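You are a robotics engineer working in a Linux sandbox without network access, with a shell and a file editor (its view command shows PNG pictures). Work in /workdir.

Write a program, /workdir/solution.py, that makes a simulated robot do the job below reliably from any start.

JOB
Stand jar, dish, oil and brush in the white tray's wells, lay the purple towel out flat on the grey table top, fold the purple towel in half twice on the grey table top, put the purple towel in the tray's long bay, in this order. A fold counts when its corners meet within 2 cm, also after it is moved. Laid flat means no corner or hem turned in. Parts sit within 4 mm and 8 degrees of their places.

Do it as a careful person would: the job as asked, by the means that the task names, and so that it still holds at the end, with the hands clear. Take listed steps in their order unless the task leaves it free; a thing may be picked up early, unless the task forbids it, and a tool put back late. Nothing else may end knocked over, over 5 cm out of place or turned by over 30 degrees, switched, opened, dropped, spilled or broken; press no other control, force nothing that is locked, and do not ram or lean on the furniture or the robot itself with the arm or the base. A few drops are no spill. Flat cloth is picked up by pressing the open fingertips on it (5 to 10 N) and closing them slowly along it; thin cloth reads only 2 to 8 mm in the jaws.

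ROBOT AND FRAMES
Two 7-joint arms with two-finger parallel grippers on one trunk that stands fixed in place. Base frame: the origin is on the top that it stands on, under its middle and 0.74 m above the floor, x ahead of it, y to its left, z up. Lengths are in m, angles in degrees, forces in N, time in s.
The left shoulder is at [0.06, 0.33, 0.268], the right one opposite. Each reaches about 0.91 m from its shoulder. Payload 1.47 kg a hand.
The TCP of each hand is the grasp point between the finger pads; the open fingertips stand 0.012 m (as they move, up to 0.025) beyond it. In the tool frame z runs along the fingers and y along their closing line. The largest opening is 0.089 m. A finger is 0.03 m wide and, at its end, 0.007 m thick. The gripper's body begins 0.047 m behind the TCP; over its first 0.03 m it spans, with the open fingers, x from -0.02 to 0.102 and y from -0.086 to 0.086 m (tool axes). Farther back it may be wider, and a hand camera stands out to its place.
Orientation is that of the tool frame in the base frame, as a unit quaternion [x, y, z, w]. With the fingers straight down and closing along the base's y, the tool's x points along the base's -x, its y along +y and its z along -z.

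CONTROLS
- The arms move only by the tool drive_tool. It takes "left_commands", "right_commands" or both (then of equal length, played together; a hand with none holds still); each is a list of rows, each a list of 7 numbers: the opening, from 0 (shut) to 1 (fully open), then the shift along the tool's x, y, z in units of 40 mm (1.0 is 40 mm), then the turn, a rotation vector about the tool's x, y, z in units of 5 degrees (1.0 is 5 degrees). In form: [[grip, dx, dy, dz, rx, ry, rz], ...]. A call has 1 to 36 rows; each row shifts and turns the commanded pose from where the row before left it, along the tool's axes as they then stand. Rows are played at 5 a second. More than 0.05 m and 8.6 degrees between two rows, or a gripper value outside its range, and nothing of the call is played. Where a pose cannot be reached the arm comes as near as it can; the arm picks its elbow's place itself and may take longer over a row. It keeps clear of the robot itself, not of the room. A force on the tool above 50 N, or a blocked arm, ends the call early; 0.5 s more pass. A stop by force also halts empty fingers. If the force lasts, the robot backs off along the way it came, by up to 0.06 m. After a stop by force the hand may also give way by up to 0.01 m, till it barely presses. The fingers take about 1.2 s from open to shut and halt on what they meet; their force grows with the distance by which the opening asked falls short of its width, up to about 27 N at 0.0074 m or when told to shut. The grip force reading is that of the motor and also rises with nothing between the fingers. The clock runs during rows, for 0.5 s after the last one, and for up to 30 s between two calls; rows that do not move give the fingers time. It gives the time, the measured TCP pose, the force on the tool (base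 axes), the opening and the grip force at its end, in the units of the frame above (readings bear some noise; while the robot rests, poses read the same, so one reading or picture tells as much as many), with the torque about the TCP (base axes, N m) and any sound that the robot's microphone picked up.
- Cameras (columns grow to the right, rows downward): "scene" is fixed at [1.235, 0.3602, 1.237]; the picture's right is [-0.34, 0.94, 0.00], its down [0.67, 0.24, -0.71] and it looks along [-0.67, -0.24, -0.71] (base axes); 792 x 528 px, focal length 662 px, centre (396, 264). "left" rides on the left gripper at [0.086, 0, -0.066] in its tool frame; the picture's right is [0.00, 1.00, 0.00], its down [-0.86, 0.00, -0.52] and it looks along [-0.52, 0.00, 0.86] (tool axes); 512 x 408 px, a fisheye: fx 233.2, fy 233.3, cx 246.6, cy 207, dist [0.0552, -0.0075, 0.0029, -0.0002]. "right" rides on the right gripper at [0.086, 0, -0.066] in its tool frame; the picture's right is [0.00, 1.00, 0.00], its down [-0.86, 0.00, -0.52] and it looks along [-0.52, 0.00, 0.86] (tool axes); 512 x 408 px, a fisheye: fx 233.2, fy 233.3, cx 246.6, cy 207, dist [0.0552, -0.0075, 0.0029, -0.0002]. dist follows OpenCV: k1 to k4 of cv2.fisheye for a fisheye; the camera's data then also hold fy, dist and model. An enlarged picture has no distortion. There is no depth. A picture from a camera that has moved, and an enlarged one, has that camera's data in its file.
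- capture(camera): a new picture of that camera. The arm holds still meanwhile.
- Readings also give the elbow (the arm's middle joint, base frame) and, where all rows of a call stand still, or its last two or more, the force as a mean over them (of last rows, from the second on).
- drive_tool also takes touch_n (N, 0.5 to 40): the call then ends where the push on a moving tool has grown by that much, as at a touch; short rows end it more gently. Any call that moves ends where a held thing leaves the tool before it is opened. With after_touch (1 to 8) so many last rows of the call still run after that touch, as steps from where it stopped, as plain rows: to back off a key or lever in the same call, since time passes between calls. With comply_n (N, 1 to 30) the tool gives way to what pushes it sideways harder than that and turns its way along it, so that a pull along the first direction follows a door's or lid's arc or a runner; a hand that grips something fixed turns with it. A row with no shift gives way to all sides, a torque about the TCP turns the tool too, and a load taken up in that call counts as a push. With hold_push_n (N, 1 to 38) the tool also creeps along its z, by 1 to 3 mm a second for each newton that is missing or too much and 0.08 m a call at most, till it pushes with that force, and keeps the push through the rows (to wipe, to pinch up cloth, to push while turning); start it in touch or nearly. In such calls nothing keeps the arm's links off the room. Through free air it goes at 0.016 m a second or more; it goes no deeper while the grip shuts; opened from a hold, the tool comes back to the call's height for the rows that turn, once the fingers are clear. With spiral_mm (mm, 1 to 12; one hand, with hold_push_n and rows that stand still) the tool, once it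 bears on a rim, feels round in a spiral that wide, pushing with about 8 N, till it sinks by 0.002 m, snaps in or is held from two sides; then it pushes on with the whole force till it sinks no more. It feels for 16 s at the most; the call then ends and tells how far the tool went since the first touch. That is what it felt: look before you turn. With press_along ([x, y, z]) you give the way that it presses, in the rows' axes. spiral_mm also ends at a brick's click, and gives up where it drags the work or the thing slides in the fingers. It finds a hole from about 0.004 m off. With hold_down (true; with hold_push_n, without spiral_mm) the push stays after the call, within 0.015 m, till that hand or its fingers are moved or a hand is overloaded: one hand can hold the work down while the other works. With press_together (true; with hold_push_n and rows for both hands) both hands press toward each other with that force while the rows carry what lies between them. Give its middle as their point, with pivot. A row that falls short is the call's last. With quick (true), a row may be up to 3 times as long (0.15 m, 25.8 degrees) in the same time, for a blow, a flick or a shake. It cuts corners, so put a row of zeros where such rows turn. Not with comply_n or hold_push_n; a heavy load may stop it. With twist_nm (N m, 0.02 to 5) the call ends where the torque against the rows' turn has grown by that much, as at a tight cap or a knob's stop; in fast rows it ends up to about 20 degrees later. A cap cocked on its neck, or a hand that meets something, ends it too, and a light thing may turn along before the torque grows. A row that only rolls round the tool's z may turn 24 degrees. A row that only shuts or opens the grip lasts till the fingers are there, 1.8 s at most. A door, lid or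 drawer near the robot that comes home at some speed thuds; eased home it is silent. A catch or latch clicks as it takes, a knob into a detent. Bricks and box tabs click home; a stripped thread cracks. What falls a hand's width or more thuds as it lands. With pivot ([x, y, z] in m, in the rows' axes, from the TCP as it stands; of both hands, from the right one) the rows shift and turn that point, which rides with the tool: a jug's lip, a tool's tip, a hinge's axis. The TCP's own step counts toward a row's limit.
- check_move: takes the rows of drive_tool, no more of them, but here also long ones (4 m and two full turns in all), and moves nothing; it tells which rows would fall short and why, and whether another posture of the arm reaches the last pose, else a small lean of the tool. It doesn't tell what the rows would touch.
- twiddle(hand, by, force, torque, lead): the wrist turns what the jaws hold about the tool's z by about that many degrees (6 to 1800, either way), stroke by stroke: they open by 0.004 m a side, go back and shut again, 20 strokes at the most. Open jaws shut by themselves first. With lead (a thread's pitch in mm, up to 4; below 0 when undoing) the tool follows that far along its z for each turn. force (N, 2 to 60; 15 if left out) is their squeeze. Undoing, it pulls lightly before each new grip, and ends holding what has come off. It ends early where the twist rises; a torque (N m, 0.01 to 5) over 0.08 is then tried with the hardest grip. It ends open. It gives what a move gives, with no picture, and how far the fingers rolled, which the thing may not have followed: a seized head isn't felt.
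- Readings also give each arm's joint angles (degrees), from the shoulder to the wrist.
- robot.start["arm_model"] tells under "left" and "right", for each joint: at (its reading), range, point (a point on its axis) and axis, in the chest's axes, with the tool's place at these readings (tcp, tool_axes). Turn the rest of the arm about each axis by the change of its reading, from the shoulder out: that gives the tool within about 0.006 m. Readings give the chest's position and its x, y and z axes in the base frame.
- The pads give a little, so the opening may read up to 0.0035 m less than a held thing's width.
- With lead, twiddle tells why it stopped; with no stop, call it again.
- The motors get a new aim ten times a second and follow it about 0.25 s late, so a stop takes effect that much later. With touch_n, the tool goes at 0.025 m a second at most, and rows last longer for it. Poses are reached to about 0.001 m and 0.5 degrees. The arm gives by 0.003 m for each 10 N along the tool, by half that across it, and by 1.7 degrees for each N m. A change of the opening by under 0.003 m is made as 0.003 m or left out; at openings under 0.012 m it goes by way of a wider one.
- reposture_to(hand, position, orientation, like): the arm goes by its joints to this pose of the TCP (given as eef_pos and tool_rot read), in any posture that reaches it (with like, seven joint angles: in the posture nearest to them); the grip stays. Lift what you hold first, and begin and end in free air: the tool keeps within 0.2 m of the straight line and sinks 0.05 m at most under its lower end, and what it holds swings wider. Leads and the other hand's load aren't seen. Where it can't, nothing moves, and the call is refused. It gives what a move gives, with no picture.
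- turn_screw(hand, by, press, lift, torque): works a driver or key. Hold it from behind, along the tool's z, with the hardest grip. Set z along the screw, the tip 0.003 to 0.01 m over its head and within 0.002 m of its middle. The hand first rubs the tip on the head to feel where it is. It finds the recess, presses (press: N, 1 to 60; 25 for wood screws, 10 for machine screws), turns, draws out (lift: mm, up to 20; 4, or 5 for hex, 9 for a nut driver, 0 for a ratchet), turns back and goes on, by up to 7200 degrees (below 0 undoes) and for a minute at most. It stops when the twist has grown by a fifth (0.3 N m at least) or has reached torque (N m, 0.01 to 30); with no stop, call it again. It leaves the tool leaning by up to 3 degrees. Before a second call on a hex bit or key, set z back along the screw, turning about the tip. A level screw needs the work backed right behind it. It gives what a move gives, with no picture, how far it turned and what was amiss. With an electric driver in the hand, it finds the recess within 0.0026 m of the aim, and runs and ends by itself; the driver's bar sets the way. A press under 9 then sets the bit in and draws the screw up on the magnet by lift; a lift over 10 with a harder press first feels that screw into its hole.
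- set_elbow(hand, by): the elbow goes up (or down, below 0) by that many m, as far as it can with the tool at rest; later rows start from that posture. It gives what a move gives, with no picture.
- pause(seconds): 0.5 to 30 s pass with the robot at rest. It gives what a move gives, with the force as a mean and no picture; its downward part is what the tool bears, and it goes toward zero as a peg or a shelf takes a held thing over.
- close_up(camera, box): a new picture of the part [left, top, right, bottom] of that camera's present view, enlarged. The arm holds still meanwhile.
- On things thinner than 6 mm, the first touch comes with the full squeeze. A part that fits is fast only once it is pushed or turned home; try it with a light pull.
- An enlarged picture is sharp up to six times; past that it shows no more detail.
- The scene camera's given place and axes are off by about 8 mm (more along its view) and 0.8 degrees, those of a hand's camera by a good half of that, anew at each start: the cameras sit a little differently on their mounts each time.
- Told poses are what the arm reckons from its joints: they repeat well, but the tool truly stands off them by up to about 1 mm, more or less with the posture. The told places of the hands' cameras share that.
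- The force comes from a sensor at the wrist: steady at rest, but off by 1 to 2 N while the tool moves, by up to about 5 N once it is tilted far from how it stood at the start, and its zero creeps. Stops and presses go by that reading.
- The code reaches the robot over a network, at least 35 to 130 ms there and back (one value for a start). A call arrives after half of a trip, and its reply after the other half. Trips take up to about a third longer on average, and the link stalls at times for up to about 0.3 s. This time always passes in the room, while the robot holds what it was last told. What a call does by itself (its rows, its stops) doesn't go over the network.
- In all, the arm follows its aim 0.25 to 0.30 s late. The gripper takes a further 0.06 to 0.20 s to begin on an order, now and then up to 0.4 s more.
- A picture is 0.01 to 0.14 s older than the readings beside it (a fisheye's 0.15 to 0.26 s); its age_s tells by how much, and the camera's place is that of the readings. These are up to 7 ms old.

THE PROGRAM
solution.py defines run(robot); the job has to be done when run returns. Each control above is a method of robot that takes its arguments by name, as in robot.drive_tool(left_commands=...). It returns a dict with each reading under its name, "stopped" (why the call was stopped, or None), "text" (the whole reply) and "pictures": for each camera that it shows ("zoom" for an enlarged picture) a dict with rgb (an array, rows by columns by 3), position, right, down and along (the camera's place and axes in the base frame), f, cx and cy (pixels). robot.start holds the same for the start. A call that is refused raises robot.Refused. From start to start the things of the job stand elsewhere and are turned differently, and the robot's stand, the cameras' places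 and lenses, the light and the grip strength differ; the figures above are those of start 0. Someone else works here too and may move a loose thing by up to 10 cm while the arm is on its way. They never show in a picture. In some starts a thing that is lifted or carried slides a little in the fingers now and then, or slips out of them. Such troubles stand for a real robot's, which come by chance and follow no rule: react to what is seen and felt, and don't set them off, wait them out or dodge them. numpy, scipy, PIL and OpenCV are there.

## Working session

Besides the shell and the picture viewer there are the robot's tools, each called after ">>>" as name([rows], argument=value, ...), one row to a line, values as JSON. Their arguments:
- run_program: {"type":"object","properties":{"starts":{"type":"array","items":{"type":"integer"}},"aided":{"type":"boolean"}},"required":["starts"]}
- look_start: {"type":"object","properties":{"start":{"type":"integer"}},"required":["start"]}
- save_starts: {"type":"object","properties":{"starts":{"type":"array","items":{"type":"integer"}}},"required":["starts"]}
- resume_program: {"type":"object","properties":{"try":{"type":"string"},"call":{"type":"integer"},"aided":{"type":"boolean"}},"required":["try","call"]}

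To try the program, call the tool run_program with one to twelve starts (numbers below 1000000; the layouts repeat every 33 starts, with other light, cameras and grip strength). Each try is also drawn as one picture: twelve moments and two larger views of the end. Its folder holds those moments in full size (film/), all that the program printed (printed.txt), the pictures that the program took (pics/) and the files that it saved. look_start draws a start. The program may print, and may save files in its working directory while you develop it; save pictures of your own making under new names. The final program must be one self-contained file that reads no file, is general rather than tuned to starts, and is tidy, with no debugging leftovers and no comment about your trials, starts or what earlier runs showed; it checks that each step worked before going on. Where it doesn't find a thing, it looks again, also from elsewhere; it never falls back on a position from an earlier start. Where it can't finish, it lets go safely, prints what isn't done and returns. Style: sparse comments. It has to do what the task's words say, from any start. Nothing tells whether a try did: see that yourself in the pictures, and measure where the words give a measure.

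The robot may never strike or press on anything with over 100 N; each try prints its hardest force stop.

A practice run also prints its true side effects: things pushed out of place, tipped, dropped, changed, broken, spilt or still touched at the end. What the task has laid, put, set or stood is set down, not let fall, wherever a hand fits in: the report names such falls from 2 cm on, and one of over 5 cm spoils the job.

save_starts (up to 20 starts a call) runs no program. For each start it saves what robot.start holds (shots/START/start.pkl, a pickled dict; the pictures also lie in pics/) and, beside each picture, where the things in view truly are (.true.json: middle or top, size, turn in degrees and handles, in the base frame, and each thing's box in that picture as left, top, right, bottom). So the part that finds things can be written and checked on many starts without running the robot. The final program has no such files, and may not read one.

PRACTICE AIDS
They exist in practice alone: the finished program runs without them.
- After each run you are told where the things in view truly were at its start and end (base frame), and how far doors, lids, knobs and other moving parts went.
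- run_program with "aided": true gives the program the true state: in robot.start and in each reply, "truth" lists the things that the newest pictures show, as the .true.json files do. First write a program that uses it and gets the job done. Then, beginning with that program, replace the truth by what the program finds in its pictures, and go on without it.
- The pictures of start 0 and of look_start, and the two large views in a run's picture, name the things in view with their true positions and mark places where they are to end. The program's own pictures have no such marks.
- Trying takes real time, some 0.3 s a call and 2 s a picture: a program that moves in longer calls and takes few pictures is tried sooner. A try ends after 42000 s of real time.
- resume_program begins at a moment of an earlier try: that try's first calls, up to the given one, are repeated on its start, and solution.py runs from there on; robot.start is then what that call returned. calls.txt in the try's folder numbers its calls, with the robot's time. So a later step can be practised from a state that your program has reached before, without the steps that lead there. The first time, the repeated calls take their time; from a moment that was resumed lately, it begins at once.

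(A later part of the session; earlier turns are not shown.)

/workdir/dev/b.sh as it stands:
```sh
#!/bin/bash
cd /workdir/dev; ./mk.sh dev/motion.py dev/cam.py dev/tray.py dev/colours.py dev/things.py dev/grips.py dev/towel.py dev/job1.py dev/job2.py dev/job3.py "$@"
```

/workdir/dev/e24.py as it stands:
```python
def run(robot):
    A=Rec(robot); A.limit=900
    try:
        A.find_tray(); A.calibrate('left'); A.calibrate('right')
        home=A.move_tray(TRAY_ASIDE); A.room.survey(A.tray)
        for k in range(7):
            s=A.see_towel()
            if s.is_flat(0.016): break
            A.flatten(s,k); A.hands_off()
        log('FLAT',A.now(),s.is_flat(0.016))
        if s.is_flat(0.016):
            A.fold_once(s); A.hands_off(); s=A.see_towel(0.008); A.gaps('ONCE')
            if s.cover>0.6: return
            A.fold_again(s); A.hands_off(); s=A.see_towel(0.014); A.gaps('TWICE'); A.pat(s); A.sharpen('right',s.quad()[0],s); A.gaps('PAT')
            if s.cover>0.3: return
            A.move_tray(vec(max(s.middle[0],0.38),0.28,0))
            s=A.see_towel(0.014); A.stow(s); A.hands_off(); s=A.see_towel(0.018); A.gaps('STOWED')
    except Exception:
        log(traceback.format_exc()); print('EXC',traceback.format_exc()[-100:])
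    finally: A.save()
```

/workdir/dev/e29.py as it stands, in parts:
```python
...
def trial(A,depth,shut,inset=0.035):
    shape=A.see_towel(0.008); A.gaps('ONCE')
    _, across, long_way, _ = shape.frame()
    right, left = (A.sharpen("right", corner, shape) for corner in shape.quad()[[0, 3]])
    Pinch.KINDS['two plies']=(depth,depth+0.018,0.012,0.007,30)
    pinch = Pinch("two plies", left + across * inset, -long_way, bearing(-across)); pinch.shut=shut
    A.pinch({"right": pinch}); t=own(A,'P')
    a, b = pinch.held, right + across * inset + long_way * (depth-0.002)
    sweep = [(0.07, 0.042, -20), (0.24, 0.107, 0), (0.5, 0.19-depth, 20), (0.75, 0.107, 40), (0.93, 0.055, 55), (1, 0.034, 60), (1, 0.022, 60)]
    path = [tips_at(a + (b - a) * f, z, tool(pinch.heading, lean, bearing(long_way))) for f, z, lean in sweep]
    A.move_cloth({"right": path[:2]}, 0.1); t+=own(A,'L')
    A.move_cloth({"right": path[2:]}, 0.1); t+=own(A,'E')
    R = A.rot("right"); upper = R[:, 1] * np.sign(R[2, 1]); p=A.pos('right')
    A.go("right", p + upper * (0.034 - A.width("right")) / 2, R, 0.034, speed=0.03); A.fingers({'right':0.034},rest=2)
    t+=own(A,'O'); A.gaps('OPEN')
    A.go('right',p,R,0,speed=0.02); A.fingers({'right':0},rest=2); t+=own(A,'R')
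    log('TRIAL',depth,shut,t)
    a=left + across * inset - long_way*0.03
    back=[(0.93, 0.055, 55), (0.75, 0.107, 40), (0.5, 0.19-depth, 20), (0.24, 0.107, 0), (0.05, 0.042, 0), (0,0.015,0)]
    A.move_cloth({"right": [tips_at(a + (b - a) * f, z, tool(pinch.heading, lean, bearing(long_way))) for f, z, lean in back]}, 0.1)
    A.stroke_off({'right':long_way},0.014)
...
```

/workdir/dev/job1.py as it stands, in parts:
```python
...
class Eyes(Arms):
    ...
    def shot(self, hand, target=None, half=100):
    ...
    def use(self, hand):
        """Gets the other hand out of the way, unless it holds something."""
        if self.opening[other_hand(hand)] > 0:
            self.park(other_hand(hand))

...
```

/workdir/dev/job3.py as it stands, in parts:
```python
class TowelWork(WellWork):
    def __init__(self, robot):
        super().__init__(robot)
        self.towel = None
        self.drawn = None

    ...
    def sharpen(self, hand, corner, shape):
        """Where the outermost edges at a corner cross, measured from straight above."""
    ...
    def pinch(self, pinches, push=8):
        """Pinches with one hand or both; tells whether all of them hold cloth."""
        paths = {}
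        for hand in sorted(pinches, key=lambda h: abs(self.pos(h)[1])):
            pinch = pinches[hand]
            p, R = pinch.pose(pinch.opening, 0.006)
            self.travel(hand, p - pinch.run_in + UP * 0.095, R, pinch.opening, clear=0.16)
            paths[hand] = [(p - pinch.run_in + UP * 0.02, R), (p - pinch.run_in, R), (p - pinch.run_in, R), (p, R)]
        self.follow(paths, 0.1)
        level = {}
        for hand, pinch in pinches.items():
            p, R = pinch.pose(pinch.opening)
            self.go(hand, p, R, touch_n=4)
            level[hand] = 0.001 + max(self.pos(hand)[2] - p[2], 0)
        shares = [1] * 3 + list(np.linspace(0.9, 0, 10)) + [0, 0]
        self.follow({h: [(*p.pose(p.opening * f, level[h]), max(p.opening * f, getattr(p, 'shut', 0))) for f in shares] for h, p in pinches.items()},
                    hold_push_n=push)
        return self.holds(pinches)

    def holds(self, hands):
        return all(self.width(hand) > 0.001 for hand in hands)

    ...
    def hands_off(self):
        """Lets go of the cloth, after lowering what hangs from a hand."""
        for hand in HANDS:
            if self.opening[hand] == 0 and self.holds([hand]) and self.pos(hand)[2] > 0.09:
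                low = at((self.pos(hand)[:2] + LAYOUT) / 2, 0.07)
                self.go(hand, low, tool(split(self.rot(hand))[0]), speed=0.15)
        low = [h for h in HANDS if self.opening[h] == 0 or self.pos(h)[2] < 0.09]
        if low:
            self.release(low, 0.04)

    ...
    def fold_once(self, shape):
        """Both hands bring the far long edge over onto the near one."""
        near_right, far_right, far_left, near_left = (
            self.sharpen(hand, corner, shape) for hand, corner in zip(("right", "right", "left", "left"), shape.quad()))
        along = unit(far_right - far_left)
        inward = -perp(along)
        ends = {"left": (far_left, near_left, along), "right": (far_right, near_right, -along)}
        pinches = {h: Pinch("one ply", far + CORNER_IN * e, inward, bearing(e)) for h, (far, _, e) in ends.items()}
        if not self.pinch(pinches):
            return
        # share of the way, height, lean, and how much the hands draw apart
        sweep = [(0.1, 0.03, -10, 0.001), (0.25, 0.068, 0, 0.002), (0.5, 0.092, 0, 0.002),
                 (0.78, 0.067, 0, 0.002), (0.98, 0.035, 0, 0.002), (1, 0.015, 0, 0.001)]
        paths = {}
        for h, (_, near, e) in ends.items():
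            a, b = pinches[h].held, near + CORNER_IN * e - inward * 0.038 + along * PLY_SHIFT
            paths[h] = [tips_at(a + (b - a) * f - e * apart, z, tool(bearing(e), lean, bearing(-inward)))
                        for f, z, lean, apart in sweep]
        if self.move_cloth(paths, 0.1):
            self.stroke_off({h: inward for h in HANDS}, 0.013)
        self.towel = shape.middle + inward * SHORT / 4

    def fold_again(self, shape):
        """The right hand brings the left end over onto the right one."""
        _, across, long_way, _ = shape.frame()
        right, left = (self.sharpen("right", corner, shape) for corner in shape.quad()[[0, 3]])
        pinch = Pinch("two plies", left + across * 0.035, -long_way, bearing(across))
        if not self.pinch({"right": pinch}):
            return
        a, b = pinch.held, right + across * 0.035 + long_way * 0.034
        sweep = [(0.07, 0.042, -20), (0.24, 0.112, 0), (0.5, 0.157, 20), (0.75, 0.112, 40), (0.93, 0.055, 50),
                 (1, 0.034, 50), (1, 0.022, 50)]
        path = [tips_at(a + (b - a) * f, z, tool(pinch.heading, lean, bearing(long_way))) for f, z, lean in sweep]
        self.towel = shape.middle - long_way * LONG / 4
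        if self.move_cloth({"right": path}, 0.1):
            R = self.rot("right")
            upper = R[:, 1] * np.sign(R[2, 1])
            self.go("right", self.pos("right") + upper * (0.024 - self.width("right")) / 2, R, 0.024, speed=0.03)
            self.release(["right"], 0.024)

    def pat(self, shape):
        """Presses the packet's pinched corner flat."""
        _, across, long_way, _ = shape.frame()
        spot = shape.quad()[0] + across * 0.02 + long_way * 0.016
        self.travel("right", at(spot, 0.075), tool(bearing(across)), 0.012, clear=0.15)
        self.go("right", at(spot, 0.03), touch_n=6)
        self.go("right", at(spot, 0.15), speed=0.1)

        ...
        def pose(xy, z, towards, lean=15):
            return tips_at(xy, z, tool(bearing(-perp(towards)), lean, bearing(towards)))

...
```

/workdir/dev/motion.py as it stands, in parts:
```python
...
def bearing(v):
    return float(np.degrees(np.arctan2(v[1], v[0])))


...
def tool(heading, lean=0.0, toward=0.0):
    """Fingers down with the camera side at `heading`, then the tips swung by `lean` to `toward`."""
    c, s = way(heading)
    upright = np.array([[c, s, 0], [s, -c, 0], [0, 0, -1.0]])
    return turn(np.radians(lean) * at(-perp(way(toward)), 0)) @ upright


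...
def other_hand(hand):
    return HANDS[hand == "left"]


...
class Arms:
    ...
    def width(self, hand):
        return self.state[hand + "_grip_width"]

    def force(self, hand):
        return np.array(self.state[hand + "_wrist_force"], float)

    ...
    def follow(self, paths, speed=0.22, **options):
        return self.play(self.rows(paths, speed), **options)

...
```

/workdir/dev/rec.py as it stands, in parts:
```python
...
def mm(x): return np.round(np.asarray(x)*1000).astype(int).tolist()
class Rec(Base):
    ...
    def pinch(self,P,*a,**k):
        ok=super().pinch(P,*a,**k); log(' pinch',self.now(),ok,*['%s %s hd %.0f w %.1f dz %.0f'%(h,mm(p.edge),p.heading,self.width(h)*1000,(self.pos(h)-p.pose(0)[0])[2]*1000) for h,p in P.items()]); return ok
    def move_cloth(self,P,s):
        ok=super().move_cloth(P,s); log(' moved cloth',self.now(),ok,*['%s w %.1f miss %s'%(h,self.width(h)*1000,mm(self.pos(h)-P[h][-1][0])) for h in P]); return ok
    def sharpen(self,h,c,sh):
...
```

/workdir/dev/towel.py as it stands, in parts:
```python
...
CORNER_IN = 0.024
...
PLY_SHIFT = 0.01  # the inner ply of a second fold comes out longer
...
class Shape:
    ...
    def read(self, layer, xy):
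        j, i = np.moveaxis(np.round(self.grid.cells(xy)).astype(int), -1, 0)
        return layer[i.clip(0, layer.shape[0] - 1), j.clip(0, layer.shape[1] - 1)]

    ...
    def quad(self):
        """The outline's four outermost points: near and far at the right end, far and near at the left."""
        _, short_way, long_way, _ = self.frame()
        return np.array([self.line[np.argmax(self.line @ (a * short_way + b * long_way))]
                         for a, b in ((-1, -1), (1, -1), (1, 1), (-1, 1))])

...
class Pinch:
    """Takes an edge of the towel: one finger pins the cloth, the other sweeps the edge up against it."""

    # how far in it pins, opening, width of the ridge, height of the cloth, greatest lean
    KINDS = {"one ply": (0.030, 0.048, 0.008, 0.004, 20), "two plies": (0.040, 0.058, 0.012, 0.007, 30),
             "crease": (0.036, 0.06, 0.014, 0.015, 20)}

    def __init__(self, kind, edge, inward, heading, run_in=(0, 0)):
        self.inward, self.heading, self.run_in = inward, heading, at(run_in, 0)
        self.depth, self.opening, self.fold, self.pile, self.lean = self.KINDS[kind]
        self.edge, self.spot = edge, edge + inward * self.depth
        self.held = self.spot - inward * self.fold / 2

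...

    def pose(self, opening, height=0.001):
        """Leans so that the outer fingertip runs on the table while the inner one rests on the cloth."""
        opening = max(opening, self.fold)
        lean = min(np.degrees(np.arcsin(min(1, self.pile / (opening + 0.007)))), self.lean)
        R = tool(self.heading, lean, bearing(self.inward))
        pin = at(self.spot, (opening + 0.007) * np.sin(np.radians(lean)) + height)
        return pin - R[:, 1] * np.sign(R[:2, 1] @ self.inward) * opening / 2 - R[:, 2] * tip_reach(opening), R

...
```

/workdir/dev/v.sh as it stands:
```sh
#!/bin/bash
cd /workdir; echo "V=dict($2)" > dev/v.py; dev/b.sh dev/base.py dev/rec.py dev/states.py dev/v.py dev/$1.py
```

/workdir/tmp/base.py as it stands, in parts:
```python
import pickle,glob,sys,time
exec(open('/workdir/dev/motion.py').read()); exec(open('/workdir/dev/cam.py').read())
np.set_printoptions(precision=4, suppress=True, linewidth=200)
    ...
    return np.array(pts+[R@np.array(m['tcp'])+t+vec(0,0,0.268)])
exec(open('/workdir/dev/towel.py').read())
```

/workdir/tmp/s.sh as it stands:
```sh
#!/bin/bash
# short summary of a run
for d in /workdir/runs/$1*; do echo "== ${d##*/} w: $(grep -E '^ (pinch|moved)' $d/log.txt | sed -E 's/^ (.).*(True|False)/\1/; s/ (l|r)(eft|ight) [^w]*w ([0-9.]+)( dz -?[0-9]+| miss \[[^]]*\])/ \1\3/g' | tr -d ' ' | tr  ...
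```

View /workdir/tmp/a.jpg

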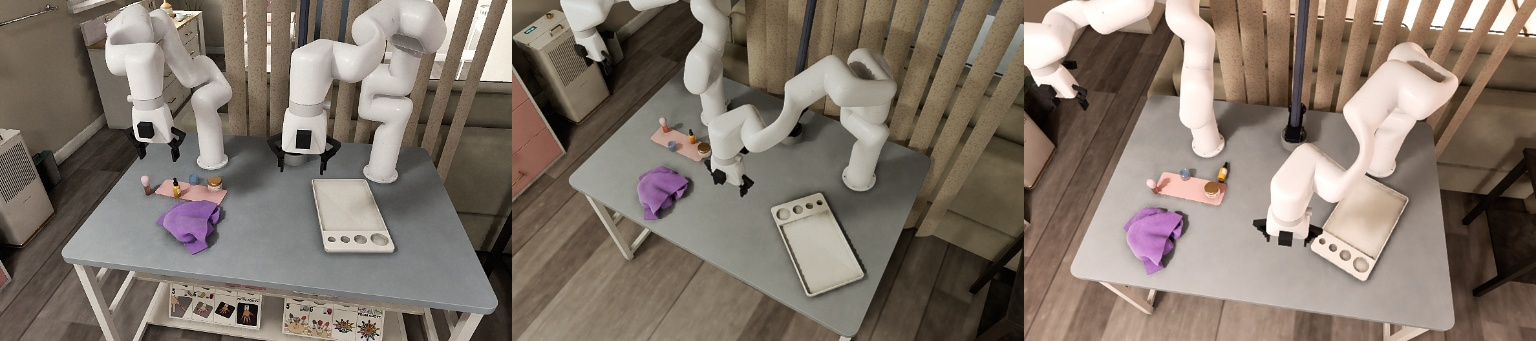

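```bash
cd /workdir; python3 - <<'E'
def cut(s,a,b,new):
    i=s.index(a); j=s.index(b,i); return s[:i]+new+s[j:]
p='dev/job3.py'; s=open(p).read()
s=cut(s,"        shares = [1] * 3","        return self.holds(pinches)",'''        self.follow({h: [(*p.pose(w, level[h]), w) for w in p.closing()] for h, p in pinches.items()}, hold_push_n=push)
''')
s=s.replace("if self.opening[hand] == 0 and self.holds","if self.is_shut(hand) and self.holds").replace("if self.opening[h] == 0 or","if self.is_shut(h) or")
s=s.replace('''bearing(across))
        if not self.pinch({"right": pinch}):
            return
        a, b = pinch.held, right + across * 0.035 + long_way * 0.034
        sweep = [(0.07, 0.042, -20), (0.24, 0.112, 0), (0.5, 0.157, 20), (0.75, 0.112, 40),''','''bearing(-across))
        if not self.pinch({"right": pinch}):
            return
        a, b = pinch.held, right + across * 0.035 + long_way * 0.043
        sweep = [(0.07, 0.042, -20), (0.24, 0.107, 0), (0.5, 0.135, 20), (0.75, 0.107, 40),''')
s=s.replace("near + CORNER_IN * e - inward * 0.038 + along * PLY_SHIFT","near + CORNER_IN * e - inward * (0.037 + 0.002 * (h == 'right') - 0.002 * (h == 'left')) + along * PLY_SHIFT")
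s=s.replace("tool(bearing(across)), 0.012, clear","tool(bearing(across)), 0.017, clear")
open(p,'w').write(s)
p='dev/job1.py'; s=open(p).read()
s=s.replace("if self.opening[other_hand(hand)] > 0:","if not self.is_shut(other_hand(hand)):")
open(p,'w').write(s)
p='dev/motion.py'; s=open(p).read()
s=s.replace("    def force(self, hand):","    def is_shut(self, hand):\n        return self.opening[hand] < 0.016\n\n    def force(self, hand):")
open(p,'w').write(s)
p='dev/towel.py'; s=open(p).read()
s=cut(s,"    # how far in it pins","    def __init__(self, kind",'''    # how far in it pins, first and last opening, height of the cloth, greatest lean; a harder squeeze leaves a kink
    KINDS = {"one ply": (0.030, 0.048, 0.005, 0.004, 20), "two plies": (0.055, 0.073, 0.0105, 0.007, 30),
             "crease": (0.036, 0.06, 0.014, 0.015, 20)}

''')
s=s.replace("""        self.depth, self.opening, self.fold, self.pile, self.lean = self.KINDS[kind]
""","""        self.depth, self.opening, self.shut, self.pile, self.lean = self.KINDS[kind]
        self.fold = self.shut + 0.002
""")
s=s.replace("    def pose(self, opening, height","    def closing(self):\n        return [self.opening] * 2 + list(np.linspace(self.opening, self.shut, 10)) + [self.shut] * 2\n\n    def pose(self, opening, height")
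open(p,'w').write(s)
p='dev/rec.py'; s=open(p).read()
s=s.replace("'%s %s hd %.0f w %.1f dz %.0f'%(h,mm(p.edge),p.heading,self.width(h)*1000,","'%s %s hd %.0f w %.1f/%.0f dz %.0f'%(h,mm(p.edge),p.heading,self.width(h)*1000,self.state[h+'_gripper_force'],")
s=s.replace("'%s w %.1f miss %s'%(h,self.width(h)*1000,","'%s w %.1f/%.0f miss %s'%(h,self.width(h)*1000,self.state[h+'_gripper_force'],")
open(p,'w').write(s)
p='dev/e24.py'; s=open(p).read()
s=s.replace("A.sharpen('right',s.quad()[0],s)","A.shot('right')")
open(p,'w').write(s)
E
sed -i 's|w (\[0-9.\]+)|w ([0-9.\\/-]+)|' tmp/s.sh; dev/b.sh dev/base.py dev/rec.py dev/e24.py
```

```text
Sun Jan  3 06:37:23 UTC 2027
```

>>> run_program(starts=[2,10,24,26,30,0,16,27], aided=true)

```text
start 2: the program ran to its end; ended at 314 s after 185 calls; force stops 0; side effects: none; picture: runs/056_start2/film.png
truly, at the start (base frame, m): manicure tray middle [0.451, 0.306, 0.009], turned 164.0 degrees; hand cream jar middle [0.268, -0.288, 0.025], turned 87.0 degrees; dappen dish middle [0.299, -0.407, 0.021], turned 96.0 degrees; cuticle oil bottle middle [0.247, -0.351, 0.044], turned 55.0 degrees; dust brush middle [0.174, -0.485, 0.012], turned 73.0 degrees; purple towel middle [0.473, -0.371, 0.022], its own corners [[0.4, -0.289, 0.027], [0.603, -0.349, 0.004], [0.461, -0.484, 0.003], [0.477, -0.295, 0.007]], 28% lying open; grey table top top [0.225, -0.05, 0.0], turned 90.0 degrees; tray's long bay top [0.461, 0.341, 0.004], turned 164.0 degrees; care board middle [0.263, -0.373, 0.003], turned 87.0 degrees
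truly, at the end (base frame, m): manicure tray middle [0.411, 0.419, 0.009], turned -90.0 degrees; hand cream jar middle [0.268, -0.288, 0.025], turned 87.0 degrees; dappen dish middle [0.299, -0.407, 0.021], turned 96.0 degrees; cuticle oil bottle middle [0.247, -0.351, 0.044], turned 55.0 degrees; dust brush middle [0.174, -0.485, 0.012], turned 73.0 degrees; purple towel middle [0.378, -0.144, 0.012], its own corners [[0.307, -0.276, 0.012], [0.319, -0.279, 0.003], [0.324, -0.212, 0.005], [0.32, -0.205, 0.003]], 31% lying open; grey table top top [0.225, -0.05, 0.0], turned 90.0 degrees; tray's long bay top [0.375, 0.419, 0.004], turned -90.0 degrees; care board middle [0.263, -0.373, 0.003], turned 87.0 degrees

start 10: the program ran to its end; ended at 390 s after 242 calls; force stops 0; side effects: none; picture: runs/056_start10/film.png
truly, at the start (base frame, m): manicure tray middle [0.32, 0.268, 0.009], turned -116.0 degrees; hand cream jar middle [0.272, -0.26, 0.025], turned 85.0 degrees; dappen dish middle [0.221, -0.374, 0.021], turned 59.0 degrees; cuticle oil bottle middle [0.179, -0.241, 0.013], turned 86.0 degrees; dust brush middle [0.297, -0.463, 0.044], turned -113.0 degrees; purple towel middle [0.46, -0.417, 0.022], its own corners [[0.388, -0.335, 0.027], [0.59, -0.395, 0.004], [0.448, -0.53, 0.003], [0.465, -0.341, 0.007]], 27% lying open; grey table top top [0.225, -0.05, 0.0], turned 90.0 degrees; tray's long bay top [0.287, 0.284, 0.004], turned -116.0 degrees
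truly, at the end (base frame, m): manicure tray middle [0.38, 0.279, 0.009], turned 0.0 degrees; hand cream jar middle [0.272, -0.26, 0.025], turned 85.0 degrees; dappen dish middle [0.221, -0.374, 0.021], turned 59.0 degrees; cuticle oil bottle middle [0.179, -0.241, 0.013], turned 86.0 degrees; dust brush middle [0.297, -0.463, 0.044], turned -113.0 degrees; purple towel middle [0.384, 0.235, 0.016], its own corners [[0.323, 0.14, 0.024], [0.331, 0.13, 0.026], [0.323, 0.131, 0.013], [0.32, 0.133, 0.007]], 26% lying open; grey table top top [0.225, -0.05, 0.0], turned 90.0 degrees; tray's long bay top [0.38, 0.243, 0.004], turned 0.0 degrees; care board middle [0.265, -0.345, 0.003], turned 85.0 degrees

start 24: the program ran to its end; ended at 414 s after 242 calls; force stops 0; side effects: none; picture: runs/056_start24/film.png
truly, at the start (base frame, m): manicure tray middle [0.437, 0.32, 0.009], turned -153.0 degrees; hand cream jar middle [0.212, -0.28, 0.024], turned -122.0 degrees; dappen dish middle [0.282, -0.425, 0.021], turned -115.0 degrees; cuticle oil bottle middle [0.173, -0.387, 0.013], turned 91.0 degrees; dust brush middle [0.179, -0.439, 0.012], turned -102.0 degrees; purple towel middle [0.444, -0.346, 0.022], its own corners [[0.348, -0.293, 0.027], [0.559, -0.282, 0.004], [0.471, -0.456, 0.003], [0.422, -0.273, 0.007]], 27% lying open; grey table top top [0.225, -0.05, 0.0], turned 90.0 degrees; tray's long bay top [0.42, 0.352, 0.004], turned -153.0 degrees; care board middle [0.265, -0.37, 0.003], turned 90.0 degrees
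truly, at the end (base frame, m): manicure tray middle [0.383, 0.279, 0.009], turned 0.0 degrees; hand cream jar middle [0.212, -0.28, 0.024], turned -122.0 degrees; dappen dish middle [0.282, -0.425, 0.021], turned -115.0 degrees; cuticle oil bottle middle [0.173, -0.387, 0.013], turned 91.0 degrees; dust brush middle [0.179, -0.439, 0.012], turned -102.0 degrees; purple towel middle [0.385, 0.23, 0.016], its own corners [[0.304, 0.114, 0.02], [0.312, 0.111, 0.016], [0.326, 0.157, 0.008], [0.322, 0.167, 0.007]], 30% lying open; grey table top top [0.225, -0.05, 0.0], turned 90.0 degrees; tray's long bay top [0.383, 0.243, 0.004], turned 0.0 degrees; care board middle [0.265, -0.37, 0.003], turned 90.0 degrees

start 26: the program ran to its end; ended at 276 s after 159 calls; force stops 0; side effects: none; picture: runs/056_start26/film.png
truly, at the start (base frame, m): manicure tray middle [0.39, 0.304, 0.009], turned 139.0 degrees; hand cream jar middle [0.249, -0.253, 0.025], turned -79.0 degrees; dappen dish middle [0.293, -0.378, 0.021], turned 63.0 degrees; cuticle oil bottle middle [0.226, -0.328, 0.044], turned -93.0 degrees; dust brush middle [0.232, -0.462, 0.044], turned 169.0 degrees; purple towel middle [0.482, -0.296, 0.022], its own corners [[0.407, -0.216, 0.027], [0.611, -0.27, 0.004], [0.474, -0.409, 0.003], [0.484, -0.22, 0.007]], 27% lying open; grey table top top [0.225, -0.05, 0.0], turned 90.0 degrees; tray's long bay top [0.413, 0.331, 0.004], turned 139.0 degrees; care board middle [0.254, -0.372, 0.003], turned 90.0 degrees
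truly, at the end (base frame, m): manicure tray middle [0.408, 0.419, 0.009], turned -90.0 degrees; hand cream jar middle [0.249, -0.253, 0.025], turned -79.0 degrees; dappen dish middle [0.293, -0.378, 0.021], turned 63.0 degrees; cuticle oil bottle middle [0.226, -0.328, 0.044], turned -93.0 degrees; dust brush middle [0.232, -0.462, 0.044], turned 169.0 degrees; purple towel middle [0.438, -0.001, 0.004], its own corners [[0.297, 0.211, 0.003], [0.396, 0.068, 0.008], [0.602, -0.172, 0.003], [0.327, -0.208, 0.003]], 87% lying open; grey table top top [0.225, -0.05, 0.0], turned 90.0 degrees; tray's long bay top [0.372, 0.419, 0.004], turned -90.0 degrees

start 30: the program ran to its end; ended at 549 s after 304 calls; force stops 0; side effects: none; picture: runs/056_start30/film.png
truly, at the start (base frame, m): manicure tray middle [0.414, 0.279, 0.009], turned 159.0 degrees; hand cream jar middle [0.209, -0.308, 0.023], turned -163.0 degrees; dappen dish middle [0.316, -0.461, 0.02], turned 130.0 degrees; cuticle oil bottle middle [0.36, -0.35, 0.013], turned 83.0 degrees; dust brush middle [0.179, -0.484, 0.013], turned -63.0 degrees; purple towel middle [0.491, -0.334, 0.022], its own corners [[0.407, -0.263, 0.027], [0.616, -0.292, 0.004], [0.496, -0.447, 0.003], [0.484, -0.258, 0.007]], 27% lying open; grey table top top [0.225, -0.05, 0.0], turned 90.0 degrees; tray's long bay top [0.427, 0.313, 0.004], turned 159.0 degrees; care board middle [0.265, -0.37, 0.003], turned 90.0 degrees
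truly, at the end (base frame, m): manicure tray middle [0.41, 0.421, 0.009], turned -90.0 degrees; hand cream jar middle [0.209, -0.308, 0.023], turned -163.0 degrees; dappen dish middle [0.316, -0.461, 0.02], turned 130.0 degrees; cuticle oil bottle middle [0.36, -0.35, 0.013], turned 83.0 degrees; dust brush middle [0.179, -0.484, 0.013], turned -63.0 degrees; purple towel middle [0.356, -0.051, 0.009], its own corners [[0.537, 0.059, 0.006], [0.287, 0.168, 0.003], [0.421, -0.179, 0.003], [0.421, -0.17, 0.009]], 56% lying open; grey table top top [0.225, -0.05, 0.0], turned 90.0 degrees; tray's long bay top [0.374, 0.422, 0.004], turned -90.0 degrees; care board middle [0.265, -0.37, 0.003], turned 90.0 degrees

start 0: the program ran to its end; ended at 421 s after 242 calls; force stops 0; side effects: none; picture: runs/056_start0/film.png
truly, at the start (base frame, m): manicure tray middle [0.312, 0.238, 0.009], turned -98.0 degrees; hand cream jar middle [0.237, -0.255, 0.024], turned 22.0 degrees; dappen dish middle [0.228, -0.388, 0.02], turned -107.0 degrees; cuticle oil bottle middle [0.316, -0.495, 0.044], turned 0.0 degrees; dust brush middle [0.199, -0.51, 0.013], turned -85.0 degrees; purple towel middle [0.48, -0.365, 0.022], its own corners [[0.4, -0.291, 0.027], [0.607, -0.33, 0.004], [0.48, -0.478, 0.003], [0.477, -0.289, 0.007]], 27% lying open; grey table top top [0.225, -0.05, 0.0], turned 90.0 degrees; tray's long bay top [0.276, 0.243, 0.004], turned -98.0 degrees
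truly, at the end (base frame, m): manicure tray middle [0.379, 0.279, 0.009], turned 0.0 degrees; hand cream jar middle [0.237, -0.255, 0.024], turned 22.0 degrees; dappen dish middle [0.228, -0.388, 0.02], turned -107.0 degrees; cuticle oil bottle middle [0.316, -0.495, 0.044], turned 0.0 degrees; dust brush middle [0.199, -0.51, 0.013], turned -85.0 degrees; purple towel middle [0.378, 0.229, 0.016], its own corners [[0.292, 0.117, 0.015], [0.304, 0.111, 0.012], [0.314, 0.159, 0.009], [0.312, 0.169, 0.007]], 30% lying open; grey table top top [0.225, -0.05, 0.0], turned 90.0 degrees; tray's long bay top [0.379, 0.243, 0.004], turned 0.0 degrees; care board middle [0.279, -0.385, 0.003], turned 93.0 degrees

start 16: the program ran to its end; ended at 420 s after 242 calls; force stops 0; side effects: none; picture: runs/056_start16/film.png
truly, at the start (base frame, m): manicure tray middle [0.358, 0.274, 0.009], turned -3.0 degrees; hand cream jar middle [0.298, -0.252, 0.025], turned 14.0 degrees; dappen dish middle [0.228, -0.389, 0.02], turned 1.0 degrees; cuticle oil bottle middle [0.245, -0.446, 0.044], turned -143.0 degrees; dust brush middle [0.224, -0.29, 0.044], turned 95.0 degrees; purple towel middle [0.458, -0.433, 0.022], its own corners [[0.394, -0.344, 0.027], [0.59, -0.423, 0.004], [0.436, -0.544, 0.003], [0.47, -0.358, 0.007]], 27% lying open; grey table top top [0.225, -0.05, 0.0], turned 90.0 degrees; tray's long bay top [0.355, 0.238, 0.004], turned -3.0 degrees; care board middle [0.276, -0.356, 0.003], turned 97.0 degrees
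truly, at the end (base frame, m): manicure tray middle [0.378, 0.28, 0.009], turned 0.0 degrees; hand cream jar middle [0.298, -0.252, 0.025], turned 14.0 degrees; dappen dish middle [0.228, -0.389, 0.02], turned 1.0 degrees; cuticle oil bottle middle [0.245, -0.446, 0.044], turned -143.0 degrees; dust brush middle [0.224, -0.29, 0.044], turned 95.0 degrees; purple towel middle [0.375, 0.233, 0.016], its own corners [[0.3, 0.141, 0.023], [0.306, 0.128, 0.017], [0.307, 0.142, 0.012], [0.31, 0.143, 0.007]], 27% lying open; grey table top top [0.225, -0.05, 0.0], turned 90.0 degrees; tray's long bay top [0.378, 0.244, 0.004], turned 0.0 degrees; care board middle [0.276, -0.356, 0.003], turned 97.0 degrees

start 27: the program ran to its end; ended at 399 s after 242 calls; force stops 0; side effects: none; picture: runs/056_start27/film.png
truly, at the start (base frame, m): manicure tray middle [0.314, 0.195, 0.009], turned -82.0 degrees; hand cream jar middle [0.247, -0.271, 0.025], turned 167.0 degrees; dappen dish middle [0.221, -0.358, 0.019], turned 116.0 degrees; cuticle oil bottle middle [0.307, -0.391, 0.044], turned -162.0 degrees; dust brush middle [0.304, -0.503, 0.038], turned 114.0 degrees; purple towel middle [0.44, -0.302, 0.022], its own corners [[0.355, -0.234, 0.027], [0.565, -0.258, 0.004], [0.448, -0.415, 0.003], [0.432, -0.226, 0.007]], 27% lying open; grey table top top [0.225, -0.05, 0.0], turned 90.0 degrees; tray's long bay top [0.278, 0.19, 0.004], turned -82.0 degrees; care board middle [0.277, -0.352, 0.003], turned 81.0 degrees
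truly, at the end (base frame, m): manicure tray middle [0.379, 0.28, 0.009], turned 0.0 degrees; hand cream jar middle [0.247, -0.271, 0.025], turned 167.0 degrees; dappen dish middle [0.221, -0.358, 0.019], turned 116.0 degrees; cuticle oil bottle middle [0.307, -0.391, 0.044], turned -162.0 degrees; dust brush middle [0.304, -0.503, 0.038], turned 114.0 degrees; purple towel middle [0.383, 0.228, 0.016], its own corners [[0.326, 0.125, 0.023], [0.332, 0.117, 0.018], [0.321, 0.127, 0.012], [0.318, 0.135, 0.007]], 27% lying open; grey table top top [0.225, -0.05, 0.0], turned 90.0 degrees; tray's long bay top [0.379, 0.244, 0.004], turned 0.0 degrees; care board middle [0.277, -0.352, 0.003], turned 81.0 degrees
truly, parts that move: pink order box inner wall turns from 90 (shut) to 0 (open) degrees: -0 at the start, -0 to -0 on the way, -0 at the end
```

```bash
cd /workdir; tmp/s.sh 056
```

```text
== 056_start0 w: pl5.6/3 ml4.8/1 pr6.5/4 ml4.8/1r6.5/5 ml5.3/3r6.5/5 pl4.8/3r6.5/7 ml4.4/3r5.6/5 pr11.6/6 mr8.0/11 pl16.3/9 ml15.1/6 
FLAT [113 200s] True
ONCE [150 264s] z [3,10,16,3] 1-0 [7,-14,7] 2-3 [4,-9,13]
TWICE [180 314s] z [9,6,6,3] 1-0 [12,-3,-3] 2-3 [2,-9,3] 0-3 [-13,-53,6] SPREAD 56
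PAT [185 323s] z [9,3,6,3] 1-0 [12,-2,-6] 2-3 [3,-9,3] 0-3 [-12,-54,6] SPREAD 56
STOWED [242 421s] z [15,12,9,7] 1-0 [12,-6,-3] 2-3 [2,-10,2] 0-3 [-20,-52,8] SPREAD 59
== 056_start10 w: pl4.8/4 ml4.4/2 pr5.3/18 ml4.4/3r5.3/18 ml4.4/3r5.3/18 pl4.8/12r6.9/4 ml3.7/10r6.4/2 pr13.6/8 mr13.6/8 pl17.3/8 ml14.7/2 
FLAT [113 191s] True
ONCE [150 247s] z [3,10,14,3] 1-0 [5,-10,7] 2-3 [3,-7,11]
TWICE [180 294s] z [17,23,9,3] 1-0 [8,-20,6] 2-3 [3,-6,6] 0-3 [4,9,14] SPREAD 22
PAT [185 301s] z [16,22,8,3] 1-0 [8,-20,6] 2-3 [3,-6,5] 0-3 [4,9,13] SPREAD 22
STOWED [242 390s] z [24,26,13,7] 1-0 [8,-10,2] 2-3 [3,-2,6] 0-3 [3,7,17] SPREAD 13
== 056_start16 w: pl6.7/7 ml6.0/5 pr6.0/4 ml6.0/5r6.5/4 ml6.0/5r6.5/4 pl6.7/7r6.5/6 ml6.0/5r6.0/4 pr13.7/12 mr11.5/5 pl16.3/10 ml14.4/3 
FLAT [113 203s] True
ONCE [150 265s] z [3,18,14,3] 1-0 [1,-7,15] 2-3 [-2,-3,11]
TWICE [180 316s] z [20,14,8,3] 1-0 [4,-13,-6] 2-3 [-2,-3,5] 0-3 [-4,-6,17] SPREAD 19
PAT [185 324s] z [19,13,8,3] 1-0 [4,-12,-6] 2-3 [-2,-3,5] 0-3 [-4,-7,16] SPREAD 19
STOWED [242 420s] z [23,17,12,7] 1-0 [6,-13,-6] 2-3 [-3,-1,5] 0-3 [-10,-2,16] SPREAD 16
== 056_start2 w: pl5.2/6 ml3.9/4 pr6.5/4 ml3.9/4r6.5/4 ml4.4/5r6.5/4 pl4.4/8r6.0/8 ml3.6/7r6.0/3 pr11.2/8 mr9.6/4 
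FLAT [113 200s] True
ONCE [150 258s] z [3,10,16,3] 1-0 [5,-12,7] 2-3 [5,-8,13]
TWICE [180 307s] z [16,4,6,3] 1-0 [11,-3,-12] 2-3 [4,-7,3] 0-3 [-12,-71,13] SPREAD 74
PAT [185 314s] z [12,3,5,3] 1-0 [12,-3,-9] 2-3 [4,-7,2] 0-3 [-13,-71,9] SPREAD 74
== 056_start24 w: pl4.7/4 ml4.3/2 pr6.8/4 ml4.3/3r6.8/4 ml4.0/2r6.8/3 pl6.8/7r6.8/7 ml5.3/2r5.9/5 pr12.1/6 mr10.5/2 pl16.4/9 ml15.5/6 
FLAT [113 197s] True
ONCE [150 260s] z [3,10,14,3] 1-0 [1,-19,7] 2-3 [6,-10,11]
TWICE [180 310s] z [9,3,5,3] 1-0 [6,1,-6] 2-3 [6,-9,2] 0-3 [-10,-58,6] SPREAD 59
PAT [185 318s] z [9,3,5,3] 1-0 [7,0,-6] 2-3 [6,-10,2] 0-3 [-11,-58,6] SPREAD 59
STOWED [242 414s] z [20,16,8,7] 1-0 [8,-3,-4] 2-3 [4,-10,1] 0-3 [-18,-53,13] SPREAD 57
== 056_start26 w: pl5.5/4 ml4.8/2 pr6.4/4 ml4.8/2r6.4/5 ml4.8/2r6.4/4 pl5.5/2r5.9/7 ml4.8/1r4.4/0 
FLAT [114 206s] True
!! [139 248s] drive_tool stopped in row 5 (right hand): the held thing left the tool; the commanded pose is now the measured one []
!! [144 256s] drive_tool stopped in row 2 (left hand): the arm was blocked (hand on the other arm); the commanded pose is now the measu []
ONCE [159 276s] z [3,8,3,3] 1-0 [99,-143,5] 2-3 [275,36,0]
== 056_start27 w: pl4.8/5 ml4.0/4 pr6.1/4 ml4.0/2r6.3/4 ml4.0/3r6.3/4 pl5.3/6r6.7/6 ml4.4/4r6.1/4 pr12.0/5 mr10.7/2 pl15.5/4 ml14.7/2 
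FLAT [113 193s] True
ONCE [150 251s] z [3,11,13,3] 1-0 [3,-13,8] 2-3 [4,-9,10]
TWICE [180 299s] z [20,13,8,3] 1-0 [8,-14,-7] 2-3 [3,-9,5] 0-3 [5,-3,17] SPREAD 21
PAT [185 306s] z [20,13,8,3] 1-0 [8,-13,-7] 2-3 [3,-9,5] 0-3 [5,-4,17] SPREAD 21
STOWED [242 399s] z [23,18,12,7] 1-0 [6,-8,-5] 2-3 [3,-8,5] 0-3 [8,-10,16] SPREAD 23
== 056_start30 w: pl6.0/4 ml4.8/1 pr6.0/4 ml4.8/2r6.5/4 ml4.3/0r6.5/5 pr6.7/12 ml4.3/0r6.0/4 ml4.3/0r6.7/6 pr7.7/13 mr4.8/1 pl5.3/4 ml4.8/2r4.8/0 ml4.8/1r4.8/1 pr6.0/11 ml4.8/1r6.5/4 ml4.3/1r6.5/4 pl4.1/6r6.5/5 ml4.1/0r6.5/4 pr6.0/10 mr6.5/4 pl6.0/3 ml6.5/0r6.5/4 pl4.3/14 ml3.6/11 pr6.0/6 ml3.6/11r5.5/5 ml3.6/11r6.7/8 pl6.5/6r3.1/1 ml6.5/6r5.3/0 
!! [99 175s] drive_tool stopped in row 2 (left hand): the held thing left the tool; the commanded pose is now the measured one []
!! [211 377s] drive_tool stopped in row 2 (left hand): the held thing left the tool; the commanded pose is now the measured one []
!! [244 441s] drive_tool stopped in row 2 (left hand): the held thing left the tool; the commanded pose is now the measured one []
!! [302 545s] drive_tool stopped in row 2 (right hand): the held thing left the tool; the commanded pose is now the measured one []
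FLAT [304 549s] False
```

```bash
cd /workdir && ls dev tmp | head -100 && wc -l dev/*.py | tail -50 && cat dev/b.sh tmp/s.sh tmp/l.sh
```

```text
dev:
b.sh
base.py
cam.py
colours.py
dbg.py
dbg0.py
e1.py
e10.py
e11.py
e12.py
e13.py
e14.py
e15.py
e16.py
e17.py
e18.py
e19.py
e2.py
e20.py
e21.py
e22.py
e23.py
e24.py
e25.py
e26.py
e27.py
e28.py
e29.py
e3.py
e4.py
e5.py
e6.py
e7.py
e8.py
e9.py
ecur.py
ex.sh
grips.py
job1.py
job2.py
job3.py
job3_old52.py
lib0.py
mk.sh
motion.py
rec.py
states.py
things.py
towel.py
tray.py
v.py
v.sh

tmp:
a.jpg
base.py
fitcol.py
fits.pkl
l.sh
label.py
labels.pkl
m0.jpg
m1.jpg
m2.jpg
montage.py
q.py
s.sh
show.py
space.py
sv.py
t1.py
t2.py
t3.py
t4.py
t_cls.py
t_items.py
t_over.py
t_pairs.py
t_plan.py
t_shape.py
tc.py
tc2.py
to.py
tv.py
     1 dev/base.py
    94 dev/cam.py
    48 dev/colours.py
   344 dev/dbg.py
     3 dev/dbg0.py
    17 dev/e1.py
    25 dev/e10.py
    14 dev/e11.py
    26 dev/e12.py
    25 dev/e13.py
     5 dev/e14.py
    19 dev/e15.py
    22 dev/e16.py
     5 dev/e17.py
    14 dev/e18.py
    31 dev/e19.py
    29 dev/e2.py
    23 dev/e20.py
    32 dev/e21.py
    24 dev/e22.py
    25 dev/e23.py
    20 dev/e24.py
    20 dev/e25.py
    28 dev/e26.py
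    23 dev/e27.py
    34 dev/e28.py
    42 dev/e29.py
    20 dev/e3.py
    25 dev/e4.py
     9 dev/e5.py
    14 dev/e6.py
    23 dev/e7.py
    20 dev/e8.py
    24 dev/e9.py
    11 dev/ecur.py
   168 dev/grips.py
   128 dev/job1.py
   200 dev/job2.py
   298 dev/job3.py
   258 dev/job3_old52.py
    58 dev/lib0.py
   248 dev/motion.py
    82 dev/rec.py
    10 dev/states.py
   151 dev/things.py
   156 dev/towel.py
   119 dev/tray.py
     1 dev/v.py
  3016 total
#!/bin/bash
cd /workdir/dev; ./mk.sh dev/motion.py dev/cam.py dev/tray.py dev/colours.py dev/things.py dev/grips.py dev/towel.py dev/job1.py dev/job2.py dev/job3.py "$@"
#!/bin/bash
# short summary of a run
for d in /workdir/runs/$1*; do echo "== ${d##*/} w: $(grep -E '^ (pinch|moved)' $d/log.txt | sed -E 's/^ (.).*(True|False)/\1/; s/ (l|r)(eft|ight) [^w]*w ([0-9.\/-]+)( dz -?[0-9]+| miss \[[^]]*\])/ \1\3/g' | tr -d ' ' | tr '\n' ' ')"; grep -E "^(${2:-FLAT|ONCE|TWICE|PAT|STOWED|HOME}|!!|[A-Za-z]*Error|Failed|Refused)" $d/log.txt | sed -E 's/, /,/g; s/ [0-9]+m\]/]/' | cut -c1-160; done
#!/bin/bash
# usage: l.sh run [first line]
for d in /workdir/runs/$1*; do echo "== ${d##*/}"; grep -vE "^(calibrated|tray|  +[~^])" $d/log.txt | tail -n +${2:-1} | sed -E 's/size \[[^]]*\] //; s/ miss \[[^]]*\]//g; s/, /,/g; s/ [0-9]+m\]/]/; s/ spread [0-9]+//; s/ open [0-9.]+//' | cut -c1-220; done
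```

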